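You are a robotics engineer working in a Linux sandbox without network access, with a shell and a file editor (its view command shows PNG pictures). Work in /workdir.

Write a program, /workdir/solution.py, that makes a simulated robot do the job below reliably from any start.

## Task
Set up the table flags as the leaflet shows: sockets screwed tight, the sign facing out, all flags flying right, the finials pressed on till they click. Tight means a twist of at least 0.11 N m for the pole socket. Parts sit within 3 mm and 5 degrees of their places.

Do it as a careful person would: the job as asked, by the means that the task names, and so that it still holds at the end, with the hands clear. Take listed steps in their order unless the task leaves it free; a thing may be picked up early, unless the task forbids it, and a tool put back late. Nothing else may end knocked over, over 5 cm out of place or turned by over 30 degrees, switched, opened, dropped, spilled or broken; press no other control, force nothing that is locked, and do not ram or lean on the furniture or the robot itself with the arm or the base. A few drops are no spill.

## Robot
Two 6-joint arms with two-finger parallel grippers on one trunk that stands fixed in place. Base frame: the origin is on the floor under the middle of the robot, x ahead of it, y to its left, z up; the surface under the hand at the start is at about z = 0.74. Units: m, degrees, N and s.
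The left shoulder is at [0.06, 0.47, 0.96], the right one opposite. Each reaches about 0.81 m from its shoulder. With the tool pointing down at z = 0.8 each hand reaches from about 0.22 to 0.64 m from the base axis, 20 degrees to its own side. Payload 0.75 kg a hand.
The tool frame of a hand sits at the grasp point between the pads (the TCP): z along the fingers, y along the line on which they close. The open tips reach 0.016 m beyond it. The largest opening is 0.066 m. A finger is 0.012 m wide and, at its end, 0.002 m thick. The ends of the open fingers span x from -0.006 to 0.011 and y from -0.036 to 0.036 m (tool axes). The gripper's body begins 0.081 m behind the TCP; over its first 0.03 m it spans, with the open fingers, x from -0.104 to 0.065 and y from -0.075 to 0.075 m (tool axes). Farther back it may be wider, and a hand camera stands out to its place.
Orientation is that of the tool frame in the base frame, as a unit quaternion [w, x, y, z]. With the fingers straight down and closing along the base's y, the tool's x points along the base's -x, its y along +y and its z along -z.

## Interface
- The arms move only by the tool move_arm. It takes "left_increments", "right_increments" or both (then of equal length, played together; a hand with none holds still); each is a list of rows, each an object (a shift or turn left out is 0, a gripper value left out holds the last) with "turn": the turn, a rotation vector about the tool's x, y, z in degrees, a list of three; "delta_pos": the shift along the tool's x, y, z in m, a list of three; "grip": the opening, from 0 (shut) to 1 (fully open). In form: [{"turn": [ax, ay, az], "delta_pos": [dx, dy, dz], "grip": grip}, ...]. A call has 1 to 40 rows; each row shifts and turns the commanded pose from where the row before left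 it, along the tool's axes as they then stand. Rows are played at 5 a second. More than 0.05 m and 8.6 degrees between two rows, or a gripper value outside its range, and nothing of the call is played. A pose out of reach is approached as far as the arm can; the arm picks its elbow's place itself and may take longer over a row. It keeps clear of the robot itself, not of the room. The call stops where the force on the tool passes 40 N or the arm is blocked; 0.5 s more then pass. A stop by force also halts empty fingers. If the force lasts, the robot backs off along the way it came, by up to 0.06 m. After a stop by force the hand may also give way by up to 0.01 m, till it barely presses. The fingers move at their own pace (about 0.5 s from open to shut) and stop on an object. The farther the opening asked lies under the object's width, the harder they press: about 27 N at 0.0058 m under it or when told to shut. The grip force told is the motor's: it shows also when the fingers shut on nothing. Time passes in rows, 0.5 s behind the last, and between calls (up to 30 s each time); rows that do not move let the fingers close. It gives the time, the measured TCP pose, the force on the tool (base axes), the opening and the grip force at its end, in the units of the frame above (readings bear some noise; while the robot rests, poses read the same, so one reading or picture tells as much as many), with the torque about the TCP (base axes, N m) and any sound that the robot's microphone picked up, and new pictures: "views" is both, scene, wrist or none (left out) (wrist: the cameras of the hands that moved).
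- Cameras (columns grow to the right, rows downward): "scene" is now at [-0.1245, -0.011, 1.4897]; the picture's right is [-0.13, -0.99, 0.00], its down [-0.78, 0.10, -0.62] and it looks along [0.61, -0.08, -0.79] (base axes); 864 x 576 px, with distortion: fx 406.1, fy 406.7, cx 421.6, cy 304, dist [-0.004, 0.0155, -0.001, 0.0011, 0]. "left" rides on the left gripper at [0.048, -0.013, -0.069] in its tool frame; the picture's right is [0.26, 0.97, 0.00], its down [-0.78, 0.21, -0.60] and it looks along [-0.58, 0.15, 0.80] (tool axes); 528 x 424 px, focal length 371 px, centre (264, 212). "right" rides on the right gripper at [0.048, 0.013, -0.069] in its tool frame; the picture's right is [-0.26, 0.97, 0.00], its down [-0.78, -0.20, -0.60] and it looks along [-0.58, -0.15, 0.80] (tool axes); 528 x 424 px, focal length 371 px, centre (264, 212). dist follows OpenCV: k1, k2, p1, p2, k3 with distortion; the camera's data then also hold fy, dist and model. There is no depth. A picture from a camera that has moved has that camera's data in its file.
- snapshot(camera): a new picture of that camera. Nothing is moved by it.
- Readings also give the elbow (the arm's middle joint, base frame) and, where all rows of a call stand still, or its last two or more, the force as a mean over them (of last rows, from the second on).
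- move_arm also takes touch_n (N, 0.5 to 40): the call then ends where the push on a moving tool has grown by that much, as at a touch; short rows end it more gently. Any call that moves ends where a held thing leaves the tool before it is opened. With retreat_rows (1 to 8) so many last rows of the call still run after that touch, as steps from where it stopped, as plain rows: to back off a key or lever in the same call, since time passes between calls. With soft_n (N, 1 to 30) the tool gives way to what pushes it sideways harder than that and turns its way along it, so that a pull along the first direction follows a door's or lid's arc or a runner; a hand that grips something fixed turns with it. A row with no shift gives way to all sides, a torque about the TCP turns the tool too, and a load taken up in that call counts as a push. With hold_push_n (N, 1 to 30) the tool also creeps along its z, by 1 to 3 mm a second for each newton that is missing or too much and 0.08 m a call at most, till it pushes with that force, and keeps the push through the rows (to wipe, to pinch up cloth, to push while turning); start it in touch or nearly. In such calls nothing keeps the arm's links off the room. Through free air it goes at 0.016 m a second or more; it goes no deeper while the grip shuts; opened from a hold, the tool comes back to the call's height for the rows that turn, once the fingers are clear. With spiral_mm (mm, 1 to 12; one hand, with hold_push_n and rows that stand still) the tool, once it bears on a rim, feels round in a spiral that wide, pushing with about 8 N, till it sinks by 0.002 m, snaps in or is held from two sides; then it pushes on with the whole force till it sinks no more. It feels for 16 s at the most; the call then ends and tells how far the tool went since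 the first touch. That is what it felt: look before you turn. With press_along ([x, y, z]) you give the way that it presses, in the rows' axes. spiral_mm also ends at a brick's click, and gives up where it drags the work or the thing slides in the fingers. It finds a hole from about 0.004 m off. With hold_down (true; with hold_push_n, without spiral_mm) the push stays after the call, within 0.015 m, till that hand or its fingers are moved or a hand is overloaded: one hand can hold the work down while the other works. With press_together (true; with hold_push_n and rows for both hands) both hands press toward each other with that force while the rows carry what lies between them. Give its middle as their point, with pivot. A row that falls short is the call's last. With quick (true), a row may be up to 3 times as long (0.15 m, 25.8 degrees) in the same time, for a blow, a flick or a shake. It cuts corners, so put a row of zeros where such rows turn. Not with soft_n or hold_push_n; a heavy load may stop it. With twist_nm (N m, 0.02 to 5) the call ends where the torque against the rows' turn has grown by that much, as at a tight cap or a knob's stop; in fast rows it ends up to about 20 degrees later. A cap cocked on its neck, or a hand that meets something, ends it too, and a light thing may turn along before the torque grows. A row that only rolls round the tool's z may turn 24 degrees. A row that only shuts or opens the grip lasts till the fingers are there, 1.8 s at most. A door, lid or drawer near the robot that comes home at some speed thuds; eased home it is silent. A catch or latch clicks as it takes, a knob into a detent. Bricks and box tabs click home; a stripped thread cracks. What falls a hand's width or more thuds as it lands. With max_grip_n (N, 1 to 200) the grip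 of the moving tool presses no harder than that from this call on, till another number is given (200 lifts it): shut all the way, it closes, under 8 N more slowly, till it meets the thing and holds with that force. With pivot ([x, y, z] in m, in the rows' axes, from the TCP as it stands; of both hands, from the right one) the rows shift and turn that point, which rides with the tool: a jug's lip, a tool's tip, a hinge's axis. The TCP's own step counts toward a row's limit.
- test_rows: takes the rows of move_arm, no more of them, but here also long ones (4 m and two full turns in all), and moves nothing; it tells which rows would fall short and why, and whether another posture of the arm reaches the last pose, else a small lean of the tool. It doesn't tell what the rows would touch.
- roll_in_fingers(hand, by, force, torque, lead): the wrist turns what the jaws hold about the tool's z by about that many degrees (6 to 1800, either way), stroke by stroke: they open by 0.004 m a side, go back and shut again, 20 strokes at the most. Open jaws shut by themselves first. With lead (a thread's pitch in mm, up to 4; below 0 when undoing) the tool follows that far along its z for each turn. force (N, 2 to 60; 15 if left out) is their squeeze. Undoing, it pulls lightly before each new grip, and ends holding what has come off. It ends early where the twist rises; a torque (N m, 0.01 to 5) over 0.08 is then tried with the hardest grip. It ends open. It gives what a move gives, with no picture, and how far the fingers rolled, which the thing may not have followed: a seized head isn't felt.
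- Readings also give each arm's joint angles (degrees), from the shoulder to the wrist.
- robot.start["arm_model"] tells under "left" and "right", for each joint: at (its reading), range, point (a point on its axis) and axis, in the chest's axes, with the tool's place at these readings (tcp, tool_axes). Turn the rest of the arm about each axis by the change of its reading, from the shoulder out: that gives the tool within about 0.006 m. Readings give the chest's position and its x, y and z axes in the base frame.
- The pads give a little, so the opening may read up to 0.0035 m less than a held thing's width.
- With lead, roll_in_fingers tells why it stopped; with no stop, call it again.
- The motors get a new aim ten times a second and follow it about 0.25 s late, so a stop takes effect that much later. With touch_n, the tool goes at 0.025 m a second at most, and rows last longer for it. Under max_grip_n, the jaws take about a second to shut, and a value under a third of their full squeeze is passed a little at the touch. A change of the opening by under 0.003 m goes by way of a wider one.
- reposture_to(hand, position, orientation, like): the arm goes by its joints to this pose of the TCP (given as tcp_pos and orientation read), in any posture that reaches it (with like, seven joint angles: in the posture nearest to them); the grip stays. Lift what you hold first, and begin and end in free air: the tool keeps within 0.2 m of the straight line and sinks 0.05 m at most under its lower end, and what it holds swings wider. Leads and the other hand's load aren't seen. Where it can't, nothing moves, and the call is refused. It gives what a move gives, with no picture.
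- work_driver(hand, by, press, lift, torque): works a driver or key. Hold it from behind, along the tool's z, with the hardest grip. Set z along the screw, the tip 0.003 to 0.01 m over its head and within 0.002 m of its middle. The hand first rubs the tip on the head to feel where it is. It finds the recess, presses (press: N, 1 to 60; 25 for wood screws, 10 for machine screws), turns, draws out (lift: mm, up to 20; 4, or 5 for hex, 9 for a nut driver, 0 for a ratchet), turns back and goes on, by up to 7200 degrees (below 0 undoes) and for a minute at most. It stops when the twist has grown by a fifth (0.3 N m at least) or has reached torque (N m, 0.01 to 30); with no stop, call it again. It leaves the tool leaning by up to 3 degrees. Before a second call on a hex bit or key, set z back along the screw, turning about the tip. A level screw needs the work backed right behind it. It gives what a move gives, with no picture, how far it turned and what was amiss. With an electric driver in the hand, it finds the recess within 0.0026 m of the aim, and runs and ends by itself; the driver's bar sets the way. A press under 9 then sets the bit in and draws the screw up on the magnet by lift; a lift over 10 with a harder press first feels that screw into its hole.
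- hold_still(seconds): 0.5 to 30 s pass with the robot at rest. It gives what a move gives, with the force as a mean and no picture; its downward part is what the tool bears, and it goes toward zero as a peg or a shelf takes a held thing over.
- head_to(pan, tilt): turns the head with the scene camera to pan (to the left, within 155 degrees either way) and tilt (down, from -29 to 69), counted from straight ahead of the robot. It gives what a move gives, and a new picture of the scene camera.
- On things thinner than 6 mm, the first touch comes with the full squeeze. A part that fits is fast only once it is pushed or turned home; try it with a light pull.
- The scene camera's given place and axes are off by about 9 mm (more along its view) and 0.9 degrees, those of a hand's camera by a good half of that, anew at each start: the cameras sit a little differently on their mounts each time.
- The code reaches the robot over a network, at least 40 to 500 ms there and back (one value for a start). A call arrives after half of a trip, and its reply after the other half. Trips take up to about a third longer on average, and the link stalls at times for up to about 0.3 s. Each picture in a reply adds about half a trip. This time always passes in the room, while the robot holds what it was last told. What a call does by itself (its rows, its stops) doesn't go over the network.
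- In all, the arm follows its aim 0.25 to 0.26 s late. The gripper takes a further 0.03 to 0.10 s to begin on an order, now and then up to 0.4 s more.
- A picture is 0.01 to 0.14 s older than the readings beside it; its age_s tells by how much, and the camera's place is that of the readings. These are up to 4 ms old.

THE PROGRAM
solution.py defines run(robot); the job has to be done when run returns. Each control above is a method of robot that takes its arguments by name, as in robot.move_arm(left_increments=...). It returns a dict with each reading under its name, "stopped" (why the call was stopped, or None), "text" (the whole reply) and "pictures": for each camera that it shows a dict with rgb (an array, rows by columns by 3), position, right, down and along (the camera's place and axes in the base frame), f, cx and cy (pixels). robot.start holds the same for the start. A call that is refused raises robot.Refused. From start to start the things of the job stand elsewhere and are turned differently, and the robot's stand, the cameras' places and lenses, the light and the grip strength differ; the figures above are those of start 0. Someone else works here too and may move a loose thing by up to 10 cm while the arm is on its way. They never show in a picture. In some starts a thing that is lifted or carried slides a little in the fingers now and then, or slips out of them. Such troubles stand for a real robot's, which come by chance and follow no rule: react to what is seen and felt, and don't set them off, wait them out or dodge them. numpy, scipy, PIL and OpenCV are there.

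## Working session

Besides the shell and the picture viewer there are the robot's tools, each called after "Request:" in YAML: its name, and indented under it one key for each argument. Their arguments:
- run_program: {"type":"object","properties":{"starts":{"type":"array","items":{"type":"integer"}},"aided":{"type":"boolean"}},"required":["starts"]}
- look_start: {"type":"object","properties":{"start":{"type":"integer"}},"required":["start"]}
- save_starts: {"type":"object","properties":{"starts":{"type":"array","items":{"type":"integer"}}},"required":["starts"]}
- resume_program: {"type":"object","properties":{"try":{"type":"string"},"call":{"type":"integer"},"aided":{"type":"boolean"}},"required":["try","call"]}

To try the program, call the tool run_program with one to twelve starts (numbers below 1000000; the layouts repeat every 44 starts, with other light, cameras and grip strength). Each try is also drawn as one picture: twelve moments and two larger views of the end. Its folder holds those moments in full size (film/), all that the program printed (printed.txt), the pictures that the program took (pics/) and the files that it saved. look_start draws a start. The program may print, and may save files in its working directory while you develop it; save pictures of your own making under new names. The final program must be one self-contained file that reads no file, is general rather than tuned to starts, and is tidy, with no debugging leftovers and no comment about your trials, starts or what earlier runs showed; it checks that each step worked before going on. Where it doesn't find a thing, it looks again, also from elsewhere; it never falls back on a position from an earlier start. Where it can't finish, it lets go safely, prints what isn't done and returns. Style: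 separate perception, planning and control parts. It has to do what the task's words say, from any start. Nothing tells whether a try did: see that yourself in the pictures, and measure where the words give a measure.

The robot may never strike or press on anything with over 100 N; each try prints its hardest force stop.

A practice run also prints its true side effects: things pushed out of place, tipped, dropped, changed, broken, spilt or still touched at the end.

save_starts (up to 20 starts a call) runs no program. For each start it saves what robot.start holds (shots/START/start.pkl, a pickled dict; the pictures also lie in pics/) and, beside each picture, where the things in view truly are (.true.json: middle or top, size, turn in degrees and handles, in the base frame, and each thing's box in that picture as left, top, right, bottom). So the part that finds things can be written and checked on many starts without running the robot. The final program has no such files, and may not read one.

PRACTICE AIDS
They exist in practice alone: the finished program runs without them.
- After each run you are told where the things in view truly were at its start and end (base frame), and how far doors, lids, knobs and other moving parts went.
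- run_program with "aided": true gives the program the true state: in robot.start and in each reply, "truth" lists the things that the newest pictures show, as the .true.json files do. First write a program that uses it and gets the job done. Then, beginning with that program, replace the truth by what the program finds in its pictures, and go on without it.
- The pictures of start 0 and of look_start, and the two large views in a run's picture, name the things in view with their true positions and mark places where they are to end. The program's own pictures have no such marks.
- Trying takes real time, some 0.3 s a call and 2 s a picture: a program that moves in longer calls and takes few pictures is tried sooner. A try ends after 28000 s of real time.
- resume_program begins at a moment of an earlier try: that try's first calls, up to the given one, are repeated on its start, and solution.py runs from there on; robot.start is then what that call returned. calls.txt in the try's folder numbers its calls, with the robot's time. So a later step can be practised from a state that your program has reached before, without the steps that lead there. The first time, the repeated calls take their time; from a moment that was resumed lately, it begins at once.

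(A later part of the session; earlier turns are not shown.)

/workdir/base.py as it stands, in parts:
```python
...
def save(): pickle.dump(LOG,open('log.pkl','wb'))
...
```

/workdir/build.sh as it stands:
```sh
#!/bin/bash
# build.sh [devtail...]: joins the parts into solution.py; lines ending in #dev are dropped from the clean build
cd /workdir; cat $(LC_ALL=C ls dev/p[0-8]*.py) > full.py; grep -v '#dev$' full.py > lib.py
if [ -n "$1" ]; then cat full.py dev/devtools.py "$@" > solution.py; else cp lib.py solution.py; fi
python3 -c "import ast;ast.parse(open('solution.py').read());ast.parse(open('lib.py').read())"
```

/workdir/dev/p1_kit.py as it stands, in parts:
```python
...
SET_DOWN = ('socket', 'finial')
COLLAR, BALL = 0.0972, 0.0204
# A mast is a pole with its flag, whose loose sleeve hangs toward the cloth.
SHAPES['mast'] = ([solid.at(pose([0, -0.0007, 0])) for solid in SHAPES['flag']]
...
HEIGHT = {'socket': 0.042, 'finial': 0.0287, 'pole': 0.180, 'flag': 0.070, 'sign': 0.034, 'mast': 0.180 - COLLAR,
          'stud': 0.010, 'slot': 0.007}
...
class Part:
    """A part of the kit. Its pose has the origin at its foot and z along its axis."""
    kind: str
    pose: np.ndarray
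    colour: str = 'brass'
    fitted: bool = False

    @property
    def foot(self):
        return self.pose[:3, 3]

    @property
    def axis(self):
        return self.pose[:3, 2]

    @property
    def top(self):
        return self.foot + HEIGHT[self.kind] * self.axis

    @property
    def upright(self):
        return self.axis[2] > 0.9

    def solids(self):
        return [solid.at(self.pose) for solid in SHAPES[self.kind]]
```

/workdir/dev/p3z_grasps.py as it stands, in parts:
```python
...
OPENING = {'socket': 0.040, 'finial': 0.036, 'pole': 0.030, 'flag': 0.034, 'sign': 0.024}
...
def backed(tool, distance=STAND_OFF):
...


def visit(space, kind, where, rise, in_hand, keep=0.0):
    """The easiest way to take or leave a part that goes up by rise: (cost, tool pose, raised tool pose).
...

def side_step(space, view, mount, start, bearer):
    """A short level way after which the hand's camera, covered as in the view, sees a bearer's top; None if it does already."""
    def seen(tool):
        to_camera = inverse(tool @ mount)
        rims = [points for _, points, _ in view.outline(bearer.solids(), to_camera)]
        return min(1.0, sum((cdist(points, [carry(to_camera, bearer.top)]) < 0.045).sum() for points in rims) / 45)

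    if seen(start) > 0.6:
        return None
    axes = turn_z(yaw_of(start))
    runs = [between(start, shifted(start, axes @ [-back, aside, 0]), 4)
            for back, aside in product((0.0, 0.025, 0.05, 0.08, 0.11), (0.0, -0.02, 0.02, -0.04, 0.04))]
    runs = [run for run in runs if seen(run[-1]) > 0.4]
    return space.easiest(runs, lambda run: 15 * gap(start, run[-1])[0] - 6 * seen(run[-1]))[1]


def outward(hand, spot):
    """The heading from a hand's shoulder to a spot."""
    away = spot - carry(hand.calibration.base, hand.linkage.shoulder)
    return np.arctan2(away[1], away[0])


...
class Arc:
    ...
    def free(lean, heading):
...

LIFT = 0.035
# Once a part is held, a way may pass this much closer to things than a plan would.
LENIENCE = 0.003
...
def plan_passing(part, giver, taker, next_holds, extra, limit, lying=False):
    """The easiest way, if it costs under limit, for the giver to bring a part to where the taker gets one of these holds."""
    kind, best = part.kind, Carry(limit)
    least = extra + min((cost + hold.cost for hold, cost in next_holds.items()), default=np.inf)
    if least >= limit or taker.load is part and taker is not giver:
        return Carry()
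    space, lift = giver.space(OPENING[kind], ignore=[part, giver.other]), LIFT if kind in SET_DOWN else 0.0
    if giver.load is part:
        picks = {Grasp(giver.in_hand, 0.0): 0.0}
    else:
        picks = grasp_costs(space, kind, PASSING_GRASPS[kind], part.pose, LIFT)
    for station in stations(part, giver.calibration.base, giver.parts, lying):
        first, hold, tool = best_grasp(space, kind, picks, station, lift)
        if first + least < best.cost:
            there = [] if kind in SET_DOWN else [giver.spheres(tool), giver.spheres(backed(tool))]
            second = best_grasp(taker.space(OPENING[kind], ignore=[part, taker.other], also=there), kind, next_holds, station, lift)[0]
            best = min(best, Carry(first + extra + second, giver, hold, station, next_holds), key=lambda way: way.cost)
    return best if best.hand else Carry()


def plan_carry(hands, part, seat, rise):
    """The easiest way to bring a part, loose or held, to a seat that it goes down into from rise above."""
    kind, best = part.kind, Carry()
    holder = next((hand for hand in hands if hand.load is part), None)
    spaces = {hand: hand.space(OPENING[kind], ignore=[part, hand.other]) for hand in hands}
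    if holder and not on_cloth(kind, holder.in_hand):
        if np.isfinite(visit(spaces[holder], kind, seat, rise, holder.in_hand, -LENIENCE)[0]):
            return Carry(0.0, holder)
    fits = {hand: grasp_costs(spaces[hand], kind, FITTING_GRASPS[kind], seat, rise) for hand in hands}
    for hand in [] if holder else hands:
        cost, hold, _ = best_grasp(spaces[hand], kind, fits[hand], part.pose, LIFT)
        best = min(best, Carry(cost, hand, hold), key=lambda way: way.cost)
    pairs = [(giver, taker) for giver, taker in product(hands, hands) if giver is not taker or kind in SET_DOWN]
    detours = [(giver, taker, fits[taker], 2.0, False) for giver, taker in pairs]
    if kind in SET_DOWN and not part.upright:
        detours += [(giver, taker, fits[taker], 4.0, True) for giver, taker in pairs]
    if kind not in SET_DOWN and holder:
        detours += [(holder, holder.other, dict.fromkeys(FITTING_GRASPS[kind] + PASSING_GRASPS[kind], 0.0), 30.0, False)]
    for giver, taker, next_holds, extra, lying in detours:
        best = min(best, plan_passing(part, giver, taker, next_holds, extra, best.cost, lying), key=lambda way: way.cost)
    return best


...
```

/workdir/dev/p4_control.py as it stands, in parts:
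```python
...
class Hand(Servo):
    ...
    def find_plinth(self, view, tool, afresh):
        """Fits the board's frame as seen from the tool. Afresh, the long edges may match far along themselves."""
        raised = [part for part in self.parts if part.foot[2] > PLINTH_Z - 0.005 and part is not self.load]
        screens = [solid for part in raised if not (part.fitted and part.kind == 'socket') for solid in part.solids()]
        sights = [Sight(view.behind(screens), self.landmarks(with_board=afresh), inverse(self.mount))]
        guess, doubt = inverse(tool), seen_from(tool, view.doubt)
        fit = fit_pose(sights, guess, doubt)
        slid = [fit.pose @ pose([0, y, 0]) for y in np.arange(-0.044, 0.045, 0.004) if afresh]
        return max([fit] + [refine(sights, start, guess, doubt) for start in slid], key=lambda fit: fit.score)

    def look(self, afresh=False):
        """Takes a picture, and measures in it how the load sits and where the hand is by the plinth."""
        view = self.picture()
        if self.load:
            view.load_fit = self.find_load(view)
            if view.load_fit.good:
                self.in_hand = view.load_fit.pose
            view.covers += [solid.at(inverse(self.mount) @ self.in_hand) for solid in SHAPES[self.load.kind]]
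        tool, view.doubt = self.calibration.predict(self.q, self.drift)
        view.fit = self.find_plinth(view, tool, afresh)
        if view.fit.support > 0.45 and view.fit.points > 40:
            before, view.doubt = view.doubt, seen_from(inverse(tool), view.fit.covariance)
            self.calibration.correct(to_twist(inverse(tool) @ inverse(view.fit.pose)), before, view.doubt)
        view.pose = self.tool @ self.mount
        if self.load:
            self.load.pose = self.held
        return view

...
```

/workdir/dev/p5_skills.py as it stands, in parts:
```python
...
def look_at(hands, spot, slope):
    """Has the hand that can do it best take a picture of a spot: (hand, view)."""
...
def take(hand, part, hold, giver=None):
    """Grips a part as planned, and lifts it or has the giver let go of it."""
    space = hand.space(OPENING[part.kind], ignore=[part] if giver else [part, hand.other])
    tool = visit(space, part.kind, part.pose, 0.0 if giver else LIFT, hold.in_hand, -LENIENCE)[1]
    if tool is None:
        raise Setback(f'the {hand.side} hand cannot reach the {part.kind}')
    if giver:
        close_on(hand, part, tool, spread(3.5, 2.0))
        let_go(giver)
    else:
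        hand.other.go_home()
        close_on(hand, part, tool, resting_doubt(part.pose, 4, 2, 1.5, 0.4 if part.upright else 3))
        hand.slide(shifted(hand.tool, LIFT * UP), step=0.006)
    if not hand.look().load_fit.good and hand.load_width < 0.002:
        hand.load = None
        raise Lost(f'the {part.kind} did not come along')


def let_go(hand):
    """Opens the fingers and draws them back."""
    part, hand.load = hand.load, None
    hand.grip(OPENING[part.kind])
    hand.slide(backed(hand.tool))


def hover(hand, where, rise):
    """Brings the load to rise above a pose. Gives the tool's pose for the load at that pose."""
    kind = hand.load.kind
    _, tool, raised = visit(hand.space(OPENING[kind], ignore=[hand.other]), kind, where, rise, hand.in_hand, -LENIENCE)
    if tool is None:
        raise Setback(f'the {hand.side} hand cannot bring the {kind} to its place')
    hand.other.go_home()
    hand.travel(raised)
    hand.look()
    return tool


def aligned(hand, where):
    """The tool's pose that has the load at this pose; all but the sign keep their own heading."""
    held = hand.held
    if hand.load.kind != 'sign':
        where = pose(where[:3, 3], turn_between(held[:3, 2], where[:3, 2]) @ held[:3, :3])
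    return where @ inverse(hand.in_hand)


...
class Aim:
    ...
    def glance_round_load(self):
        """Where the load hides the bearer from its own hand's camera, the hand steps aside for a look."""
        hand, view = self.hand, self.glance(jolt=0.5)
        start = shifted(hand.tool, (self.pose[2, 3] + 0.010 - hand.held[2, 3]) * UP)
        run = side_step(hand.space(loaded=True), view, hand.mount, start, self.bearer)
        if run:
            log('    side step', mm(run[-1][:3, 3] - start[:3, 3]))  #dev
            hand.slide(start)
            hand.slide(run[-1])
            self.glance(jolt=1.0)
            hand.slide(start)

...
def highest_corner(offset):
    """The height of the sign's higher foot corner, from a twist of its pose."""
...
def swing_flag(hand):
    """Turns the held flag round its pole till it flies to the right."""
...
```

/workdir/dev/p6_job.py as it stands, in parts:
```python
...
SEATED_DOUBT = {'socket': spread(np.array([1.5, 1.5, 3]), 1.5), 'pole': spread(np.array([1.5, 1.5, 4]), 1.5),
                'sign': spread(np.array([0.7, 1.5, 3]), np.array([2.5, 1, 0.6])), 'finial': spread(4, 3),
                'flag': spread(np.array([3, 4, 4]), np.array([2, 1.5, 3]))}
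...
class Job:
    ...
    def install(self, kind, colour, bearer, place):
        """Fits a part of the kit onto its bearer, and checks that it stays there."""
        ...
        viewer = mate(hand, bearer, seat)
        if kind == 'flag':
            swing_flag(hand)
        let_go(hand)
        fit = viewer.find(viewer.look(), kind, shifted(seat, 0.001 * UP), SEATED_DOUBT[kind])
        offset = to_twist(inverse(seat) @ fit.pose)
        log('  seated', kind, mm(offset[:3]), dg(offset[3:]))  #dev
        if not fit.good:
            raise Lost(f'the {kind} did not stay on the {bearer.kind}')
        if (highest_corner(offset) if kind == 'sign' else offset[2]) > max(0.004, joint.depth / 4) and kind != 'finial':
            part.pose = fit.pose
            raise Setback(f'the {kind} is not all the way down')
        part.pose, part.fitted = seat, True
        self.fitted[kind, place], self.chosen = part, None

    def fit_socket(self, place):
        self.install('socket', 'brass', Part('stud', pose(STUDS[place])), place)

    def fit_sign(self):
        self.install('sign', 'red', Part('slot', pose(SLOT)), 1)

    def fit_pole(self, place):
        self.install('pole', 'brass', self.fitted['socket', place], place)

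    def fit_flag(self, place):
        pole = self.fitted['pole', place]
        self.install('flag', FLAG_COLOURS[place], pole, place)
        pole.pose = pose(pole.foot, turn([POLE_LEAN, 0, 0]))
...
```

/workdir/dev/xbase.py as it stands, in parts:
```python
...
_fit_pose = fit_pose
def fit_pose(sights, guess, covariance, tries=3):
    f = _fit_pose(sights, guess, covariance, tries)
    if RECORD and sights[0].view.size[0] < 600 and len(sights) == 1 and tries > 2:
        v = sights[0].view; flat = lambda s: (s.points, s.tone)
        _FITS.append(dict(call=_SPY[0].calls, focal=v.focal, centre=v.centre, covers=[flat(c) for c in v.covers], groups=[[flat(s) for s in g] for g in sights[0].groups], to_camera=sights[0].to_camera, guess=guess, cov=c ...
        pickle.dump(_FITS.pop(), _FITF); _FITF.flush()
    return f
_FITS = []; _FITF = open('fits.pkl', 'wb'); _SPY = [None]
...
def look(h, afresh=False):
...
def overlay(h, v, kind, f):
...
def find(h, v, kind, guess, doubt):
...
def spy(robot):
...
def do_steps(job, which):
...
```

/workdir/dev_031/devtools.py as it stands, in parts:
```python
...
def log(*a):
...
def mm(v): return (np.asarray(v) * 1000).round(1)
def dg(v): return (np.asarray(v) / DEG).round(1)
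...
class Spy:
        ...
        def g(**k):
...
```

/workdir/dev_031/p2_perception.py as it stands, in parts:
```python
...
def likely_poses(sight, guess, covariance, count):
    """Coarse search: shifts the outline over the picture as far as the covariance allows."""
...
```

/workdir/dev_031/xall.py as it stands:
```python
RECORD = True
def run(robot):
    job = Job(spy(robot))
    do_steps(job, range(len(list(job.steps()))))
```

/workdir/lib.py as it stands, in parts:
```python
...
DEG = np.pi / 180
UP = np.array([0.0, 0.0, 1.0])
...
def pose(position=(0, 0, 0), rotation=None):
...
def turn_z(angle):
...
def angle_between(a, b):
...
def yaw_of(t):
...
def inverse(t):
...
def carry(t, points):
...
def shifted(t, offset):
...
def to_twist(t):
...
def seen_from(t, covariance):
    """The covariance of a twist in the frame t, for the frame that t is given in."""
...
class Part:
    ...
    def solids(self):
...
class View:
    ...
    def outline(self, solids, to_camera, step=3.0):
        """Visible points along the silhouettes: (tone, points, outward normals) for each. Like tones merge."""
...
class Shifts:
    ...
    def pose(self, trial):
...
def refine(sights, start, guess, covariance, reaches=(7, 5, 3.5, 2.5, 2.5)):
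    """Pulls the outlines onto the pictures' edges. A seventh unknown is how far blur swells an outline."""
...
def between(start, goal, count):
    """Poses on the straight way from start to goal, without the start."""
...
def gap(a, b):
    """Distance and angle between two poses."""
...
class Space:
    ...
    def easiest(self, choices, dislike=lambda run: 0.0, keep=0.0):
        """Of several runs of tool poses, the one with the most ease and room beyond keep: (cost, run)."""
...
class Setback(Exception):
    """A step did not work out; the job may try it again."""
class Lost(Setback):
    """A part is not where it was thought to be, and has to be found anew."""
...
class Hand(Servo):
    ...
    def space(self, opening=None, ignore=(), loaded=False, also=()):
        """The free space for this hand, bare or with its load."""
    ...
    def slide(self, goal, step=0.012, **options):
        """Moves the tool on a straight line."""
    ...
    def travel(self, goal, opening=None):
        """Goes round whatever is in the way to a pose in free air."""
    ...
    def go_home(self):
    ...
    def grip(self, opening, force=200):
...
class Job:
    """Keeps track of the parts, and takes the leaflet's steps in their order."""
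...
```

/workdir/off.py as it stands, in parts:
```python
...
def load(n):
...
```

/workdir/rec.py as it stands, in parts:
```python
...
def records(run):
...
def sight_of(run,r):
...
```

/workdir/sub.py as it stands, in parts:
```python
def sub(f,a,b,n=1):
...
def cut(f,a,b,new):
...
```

```bash
cd /workdir; cp t.py t_side.py; cat > t.py <<'EOF'
from sub import *
cut('p3z_grasps.py','def side_step(','def outward(hand, spot):','''def side_step(space, view, mount, start, bearer):
    """Where a hand's camera, covered as in the view, sees a bearer's top better than at start; None if nowhere near."""
    def seen(tool):
        to_camera = inverse(tool @ mount)
        top = [carry(to_camera, bearer.top)]
        return sum((cdist(points, top) < 0.045).sum() for _, points, _ in view.outline(bearer.solids(), to_camera))

    steps = product((0.0, -0.025, -0.05, -0.08, -0.11), (0.0, -0.02, 0.02, -0.04, 0.04), [0.0])
    goals = [shifted(start, turn_z(yaw_of(start)) @ step) for step in steps]
    runs = [between(start, goal, 4) for goal in goals if seen(goal) > 1.6 * seen(start) + 15]
    run = space.easiest(runs, lambda run: 12 * gap(start, run[-1])[0] - 0.1 * seen(run[-1]))[1]
    return run and run[-1]


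''')
sub('p5_skills.py','''        run = side_step(hand.space(loaded=True), view, hand.mount, start, self.bearer)
        if run:
            log('    side step', mm(run[-1][:3, 3] - start[:3, 3]))  #dev
            hand.slide(start)
            hand.slide(run[-1])
''','''        aside = side_step(hand.space(loaded=True), view, hand.mount, start, self.bearer)
        if aside is not None:
            log('    side step', mm(aside[:3, 3] - start[:3, 3]))  #dev
            hand.slide(start)
            hand.slide(aside)
''')
EOF
python3 t.py; ./build.sh; sed -i 's/run=side_step(h.space(loaded=True),v,h.mount,start,bearer)/run=side_step(h.space(loaded=True),v,h.mount,start,bearer); run=None if run is None else [run]/' t_side.py; time python3 t_side.py
```

```text
10 pole ['l pad 52.0 seen 0 -> ([-80.0, -40.0], 79)', 'l pad 52.0 seen 0 -> ([-110.0, 20.0], 72)', 'r pad 52.0 seen 0 -> ([-80.0, 40.0], 78)']
10 flag ['r pad 60.0 seen 12 -> ([-25.0, -40.0], 44)', 'l pad 30.0 seen 39 -> ([-25.0, -40.0], 79)', 'l pad 30.0 seen 38 -> ([-25.0, -40.0], 80)']
21 pole ['r pad 52.0 seen 0 -> ([-80.0, 40.0], 82)', 'r pad 52.0 seen 0 -> ([-110.0, -20.0], 74)', 'l pad 52.0 seen 0 -> ([-80.0, -40.0], 79)']
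21 flag ['r pad 30.0 seen 41 -> None', 'r pad 60.0 seen 5 -> ([-25.0, -20.0], 50)', 'l pad 30.0 seen 37 -> ([-25.0, -40.0], 80)']
0 pole ['r pad 52.0 seen 0 -> ([-80.0, 40.0], 76)', 'r pad 52.0 seen 0 -> ([-80.0, 40.0], 78)', 'l pad 52.0 seen 0 -> ([-80.0, -40.0], 78)']
0 flag ['r pad 30.0 seen 37 -> ([-25.0, 40.0], 79)', 'r pad 60.0 seen 0 -> ([-50.0, -20.0], 56)', 'l pad 30.0 seen 24 -> ([-50.0, -40.0], 78)']
19 pole ['r pad 52.0 seen 0 -> ([-110.0, -20.0], 70)', 'r pad 52.0 seen 0 -> ([-80.0, 40.0], 77)', 'r pad 52.0 seen 0 -> ([-80.0, 40.0], 77)']
19 flag ['r pad 30.0 seen 35 -> ([-50.0, -20.0], 74)', 'r pad 60.0 seen 0 -> ([-50.0, -20.0], 57)', 'l pad 30.0 seen 35 -> ([-25.0, -40.0], 80)']
1 pole ['r pad 52.0 seen 0 -> ([-110.0, -20.0], 68)', 'l pad 52.0 seen 0 -> ([-80.0, -40.0], 77)', 'l pad 52.0 seen 0 -> ([-110.0, 20.0], 70)']
1 flag ['r pad 60.0 seen 0 -> ([-50.0, -20.0], 56)', 'l pad 30.0 seen 34 -> ([-25.0, -40.0], 79)', 'l pad 30.0 seen 33 -> ([-25.0, -40.0], 80)']
5 pole ['r pad 52.0 seen 0 -> ([-110.0, -20.0], 70)', 'r pad 52.0 seen 0 -> ([-80.0, 40.0], 76)', 'l pad 52.0 seen 0 -> ([-80.0, -40.0], 78)']
5 flag ['r pad 30.0 seen 24 -> ([-80.0, -20.0], 69)', 'r pad 60.0 seen 0 -> ([-25.0, 40.0], 20)', 'l pad 35.0 seen 0 -> ([-80.0, -40.0], 67)']
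43 pole ['r pad 52.0 seen 0 -> ([-80.0, 40.0], 77)', 'r pad 52.0 seen 0 -> ([-80.0, 40.0], 77)', 'r pad 52.0 seen 0 -> ([-80.0, 40.0], 77)']
43 flag ['r pad 60.0 seen 0 -> ([-50.0, -20.0], 56)', 'r pad 60.0 seen 0 -> ([-110.0, -20.0], 27)', 'l pad 35.0 seen 0 -> ([-80.0, -40.0], 68)']
6 pole ['r pad 52.0 seen 0 -> ([-80.0, 40.0], 78)', 'r pad 52.0 seen 0 -> ([-80.0, 40.0], 78)', 'l pad 52.0 seen 0 -> ([-80.0, -40.0], 78)']
6 flag ['r pad 60.0 seen 0 -> ([-80.0, -20.0], 51)', 'l pad 30.0 seen 26 -> ([-50.0, -40.0], 79)', 'l pad 30.0 seen 23 -> ([-50.0, -40.0], 79)']
14 pole ['r pad 52.0 seen 0 -> ([-80.0, 40.0], 79)', 'r pad 52.0 seen 0 -> ([-80.0, 40.0], 78)', 'l pad 52.0 seen 0 -> ([-80.0, -40.0], 78)']
14 flag ['r pad 60.0 seen 0 -> None', 'l pad 30.0 seen 25 -> ([-50.0, -40.0], 78)', 'l pad 30.0 seen 22 -> ([-50.0, -40.0], 79)']
8 pole ['r pad 52.0 seen 0 -> ([-80.0, 40.0], 79)', 'r pad 52.0 seen 0 -> ([-80.0, 40.0], 79)', 'l pad 52.0 seen 0 -> ([-80.0, -40.0], 83)']
8 flag ['r pad 62.0 seen 0 -> ([-110.0, -20.0], 51)', 'l pad 35.0 seen 10 -> ([-80.0, -40.0], 72)', 'l pad 30.0 seen 34 -> ([-25.0, -40.0], 78)']
real	0m6.868s
user	0m6.955s
sys	0m0.064s
```

```bash
cd /workdir; cat > t.py <<'EOF'
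from sub import *
cut('p5_skills.py','def let_go(hand):','def aligned(','''def let_go(hand):
    """Opens the fingers and draws them back, as far as the arm allows."""
    hand.load = None
    hand.grip(hand.load_width + 0.022)
    with suppress(Setback):
        hand.slide(backed(hand.tool))


def hover(hand, where, rise):
    """Brings the load to rise above a pose. Gives the tool's pose for the load at that pose."""
    kind = hand.load.kind
    for _ in range(3):
        in_hand = hand.in_hand
        _, tool, raised = visit(hand.space(OPENING[kind], ignore=[hand.other]), kind, where, rise, in_hand, -LENIENCE)
        if tool is None:
            raise Setback(f'the {hand.side} hand cannot bring the {kind} to its place')
        hand.other.go_home()
        hand.travel(raised)
        hand.look()
        if angle_between(in_hand[:3, 2], hand.in_hand[:3, 2]) < 4 * DEG:
            break
    return tool


''')
sub('p1_kit.py','''    """A part of the kit. Its pose has the origin at its foot and z along its axis."""''','''    """A part of the kit. Its pose has the origin at its foot and z along its axis; lifted by rise, it is free."""''')
sub('p1_kit.py','''    fitted: bool = False
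''','''    fitted: bool = False
    rise: float = LIFT
''')
sub('p1_kit.py','''COLLAR, BALL = 0.0972, 0.0204
''','''COLLAR, BALL, LIFT = 0.0972, 0.0204, 0.035
''')
sub('p3z_grasps.py','LIFT = 0.035\n','')
sub('p3z_grasps.py','PASSING_GRASPS[kind], part.pose, LIFT)','PASSING_GRASPS[kind], part.pose, part.rise)')
sub('p3z_grasps.py','fits[hand], part.pose, LIFT)','fits[hand], part.pose, part.rise)')
sub('p5_skills.py','0.0 if giver else LIFT, hold','0.0 if giver else part.rise, hold')
sub('p5_skills.py','hand.slide(shifted(hand.tool, LIFT * UP), step=0.006)','hand.slide(shifted(hand.tool, part.rise * UP), step=0.006)')
cut('p6_job.py','''        if kind == 'flag':
            swing_flag(hand)
        let_go(hand)
        fit = viewer''','''    def fit_socket(''','''        if kind == 'flag':
            with suppress(Setback):
                swing_flag(hand)
        let_go(hand)
        fit = self.find_seated(viewer, kind, seat)
        offset = to_twist(inverse(seat) @ fit.pose)
        log('  seated', kind, mm(offset[:3]), dg(offset[3:]))  #dev
        if not fit.good:
            raise Lost(f'the {kind} did not stay on the {bearer.kind}')
        if (highest_corner(offset) if kind == 'sign' else offset[2]) > max(0.004, joint.depth / 4) and kind != 'finial':
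            part.pose, part.rise = fit.pose, max(LIFT, joint.rise - offset[2])
            raise Setback(f'the {kind} is not all the way down')
        part.pose, part.fitted = seat, True
        self.fitted[kind, place], self.chosen = part, None

    def find_seated(self, viewer, kind, seat):
        """Looks for a part on its seat, if need be also from elsewhere."""
        guess = shifted(seat, 0.001 * UP)
        fit = viewer.find(viewer.look(), kind, guess, SEATED_DOUBT[kind])
        if not fit.good:
            with suppress(Setback):
                viewer, view = look_at(self.hands, carry(seat, HEIGHT[kind] / 2 * UP), 25 * DEG)
                fit = viewer.find(view, kind, guess, SEATED_DOUBT[kind])
        return fit

''')
EOF
python3 t.py; ./build.sh dev/xbase.py dev/xall.py; cat > t.py <<'EOF'
from rec import *
import time
run='031_start47'
for r in list(records(run))[:8]:
    if len(r['groups'])>5:
        s=sight_of(run,r); t=time.time()
        f=fit_pose([s],r['guess'],r['cov'])
        fs=[refine([s],f.pose@pose([0,y,0]),r['guess'],r['cov']) for y in np.arange(-0.044,0.045,0.004)]
        print(r['call'],'%.2f %.0f'%(f.support,f.score),[(round(g.support,2),round(g.score)) for g in fs][::1][:23],time.time()-t)
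EOF
python3 t.py
```

```text
23 0.64 187 [(np.float64(0.51), 149), (np.float64(0.52), 154), (np.float64(0.52), 155), (np.float64(0.56), 169), (np.float64(0.56), 174), (np.float64(0.57), 178), (np.float64(0.59), 181), (np.float64(0.6), 181), (np.float64(0.62), 183), (np.float64(0.63), 185), (np.float64(0.63), 186), (np.float64(0.63), 185), (np.float64(0.66), 190), (np.float64(0.66), 189), (np.float64(0.66), 189), (np.float64(0.68), 194), (np.float64(0.68), 194), (np.float64(0.68), 197), (np.float64(0.7), 202), (np.float64(0.8), 234), (np.float64(0.8), 234), (np.float64(0.8), 234), (np.float64(0.68), 201)] 0.8157157897949219
26 0.70 215 [(np.float64(0.69), 212), (np.float64(0.68), 211), (np.float64(0.69), 211), (np.float64(0.69), 212), (np.float64(0.69), 212), (np.float64(0.69), 211), (np.float64(0.68), 211), (np.float64(0.68), 208), (np.float64(0.67), 207), (np.float64(0.67), 208), (np.float64(0.69), 211), (np.float64(0.69), 212), (np.float64(0.69), 212), (np.float64(0.69), 211), (np.float64(0.69), 211), (np.float64(0.69), 212), (np.float64(0.73), 211), (np.float64(0.74), 213), (np.float64(0.69), 211), (np.float64(0.68), 211), (np.float64(0.69), 211), (np.float64(0.68), 211), (np.float64(0.69), 211)] 0.8286876678466797
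29 0.78 235 [(np.float64(0.78), 234), (np.float64(0.78), 234), (np.float64(0.78), 235), (np.float64(0.78), 235), (np.float64(0.78), 235), (np.float64(0.78), 234), (np.float64(0.78), 235), (np.float64(0.78), 235), (np.float64(0.78), 234), (np.float64(0.78), 234), (np.float64(0.78), 235), (np.float64(0.78), 234), (np.float64(0.78), 235), (np.float64(0.78), 235), (np.float64(0.78), 234), (np.float64(0.78), 234), (np.float64(0.78), 234), (np.float64(0.83), 250), (np.float64(0.78), 235), (np.float64(0.78), 234), (np.float64(0.78), 234), (np.float64(0.78), 235), (np.float64(0.78), 235)] 0.7156202793121338
38 0.94 323 [(np.float64(0.69), 235), (np.float64(0.65), 221), (np.float64(0.65), 221), (np.float64(0.68), 227), (np.float64(0.94), 323), (np.float64(0.69), 235), (np.float64(0.7), 237), (np.float64(0.7), 237), (np.float64(0.7), 238), (np.float64(0.94), 324), (np.float64(0.94), 323), (np.float64(0.94), 323), (np.float64(0.94), 323), (np.float64(0.94), 324), (np.float64(0.71), 242), (np.float64(0.7), 237), (np.float64(0.69), 232), (np.float64(0.68), 228), (np.float64(0.67), 225), (np.float64(0.68), 220), (np.float64(0.69), 220), (np.float64(0.69), 221), (np.float64(0.69), 220)] 0.8302197456359863
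41 0.82 317 [(np.float64(0.63), 244), (np.float64(0.76), 295), (np.float64(0.6), 231), (np.float64(0.72), 278), (np.float64(0.81), 314), (np.float64(0.81), 315), (np.float64(0.82), 316), (np.float64(0.82), 316), (np.float64(0.82), 316), (np.float64(0.82), 317), (np.float64(0.82), 316), (np.float64(0.82), 317), (np.float64(0.82), 317), (np.float64(0.8), 307), (np.float64(0.8), 309), (np.float64(0.82), 316), (np.float64(0.8), 308), (np.float64(0.8), 307), (np.float64(0.8), 307), (np.float64(0.78), 298), (np.float64(0.75), 286), (np.float64(0.66), 248), (np.float64(0.75), 287)] 0.8673408031463623
44 0.94 283 [(np.float64(0.94), 282), (np.float64(0.94), 282), (np.float64(0.94), 282), (np.float64(0.94), 282), (np.float64(0.94), 282), (np.float64(0.94), 282), (np.float64(0.94), 282), (np.float64(0.94), 282), (np.float64(0.94), 282), (np.float64(0.94), 282), (np.float64(0.82), 247), (np.float64(0.94), 282), (np.float64(0.94), 282), (np.float64(0.94), 282), (np.float64(0.94), 282), (np.float64(0.94), 282), (np.float64(0.94), 282), (np.float64(0.94), 282), (np.float64(0.94), 282), (np.float64(0.94), 282), (np.float64(0.94), 282), (np.float64(0.94), 282), (np.float64(0.94), 282)] 0.7838084697723389
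```

```bash
cd /workdir; cat > t.py <<'EOF'
from sub import *
sub('p2_perception.py','''def fit_pose(sights, guess, covariance, tries=3):
    """The pose near the guess at which the solids best explain the pictures."""
    def best(fits):
        return max(fits, key=lambda fit: fit.score)

    fit = best(refine(sights, start, guess, covariance) for start in likely_poses(sights[0], guess, covariance, tries))
''','''def fit_pose(sights, guess, covariance, tries=3, slides=()):
    """The pose near the guess at which the solids best explain the pictures. It is also tried shifted by the slides."""
    def best(fits):
        return max(fits, key=lambda fit: fit.score)

    fit = best(refine(sights, start, guess, covariance) for start in likely_poses(sights[0], guess, covariance, tries))
    fit = best([fit] + [refine(sights, fit.pose @ pose(slide), guess, covariance) for slide in slides])
''')
cut('p4_control.py','''        guess, doubt = inverse(tool), seen_from(tool, view.doubt)
''','''    def look(self''','''        slides = [(0, y, 0) for y in np.arange(-0.06, 0.061, 0.004) if afresh]
        return fit_pose(sights, inverse(tool), seen_from(tool, view.doubt), slides=slides)

''')
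sub('xbase.py','''def fit_pose(sights, guess, covariance, tries=3):
    f = _fit_pose(sights, guess, covariance, tries)''','''def fit_pose(sights, guess, covariance, tries=3, slides=()):
    f = _fit_pose(sights, guess, covariance, tries, slides)''')
EOF
python3 t.py; ./build.sh dev/xbase.py dev/xall.py; cat > t.py <<'EOF'
from ov import *
run='031_start47'
r=[r for r in list(records(run))[:8] if len(r['groups'])>5][0]
s=sight_of(run,r)
f=fit_pose([s],r['guess'],r['cov'],slides=[(0,y,0) for y in np.arange(-0.06,0.061,0.004)])
print(f.support,f.score,to_twist(r['guess']@inverse(f.pose))*[1e3,1e3,1e3,57,57,57])
overlay(s,[(f.pose,(255,0,0))],z=2,size=(528,424),centre=[0,0,.77]).save('v/a.png')
EOF
python3 t.py
```

```text
0.8020214654517872 234.32770006912642 [-13.811   7.106   3.589  -1.632  -0.5     2.016]
```

View /workdir/v/a.png

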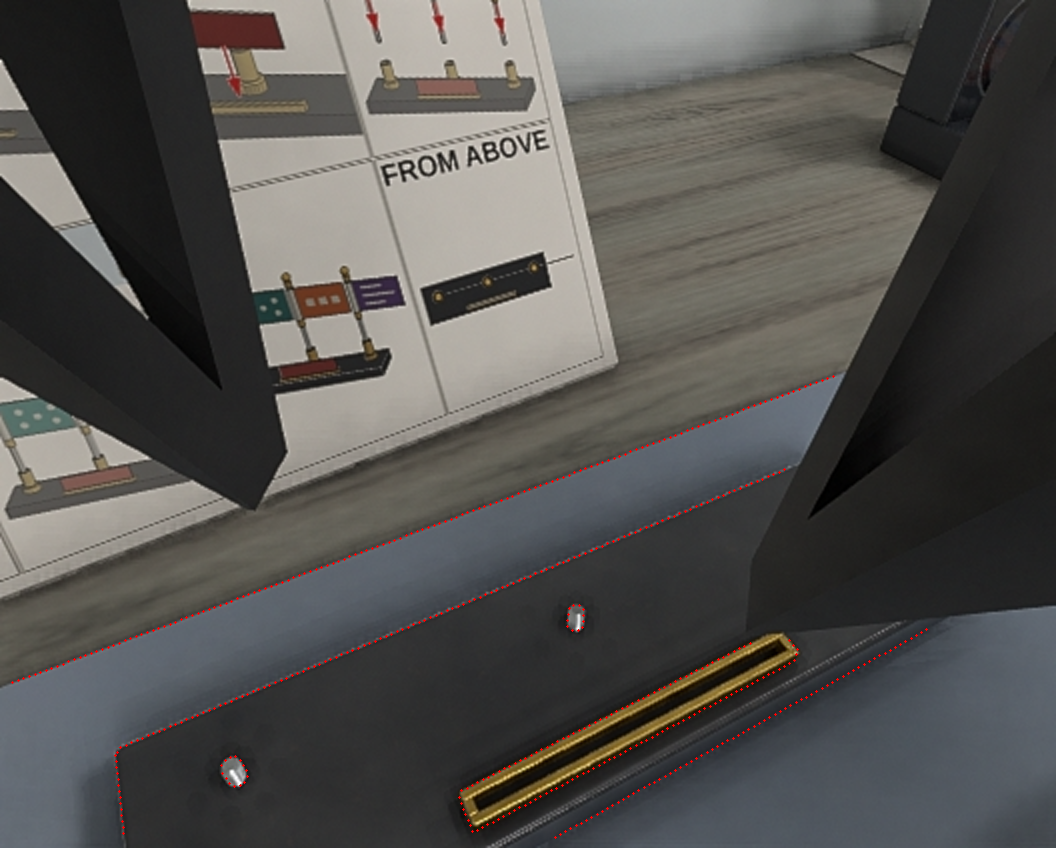

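```bash
cd /workdir; cat > dev/xall.py <<'EOF'
RECORD = True
PEEK = True
def run(robot):
    job = Job(spy(robot))
    do_steps(job, range(len(list(job.steps()))))
EOF
./build.sh dev/xbase.py dev/xall.py; df -h /workdir | tail -1; du -sh runs
```

```text
/dev/vda        252G  4.4G   77G   6% /
2.8G	runs
```

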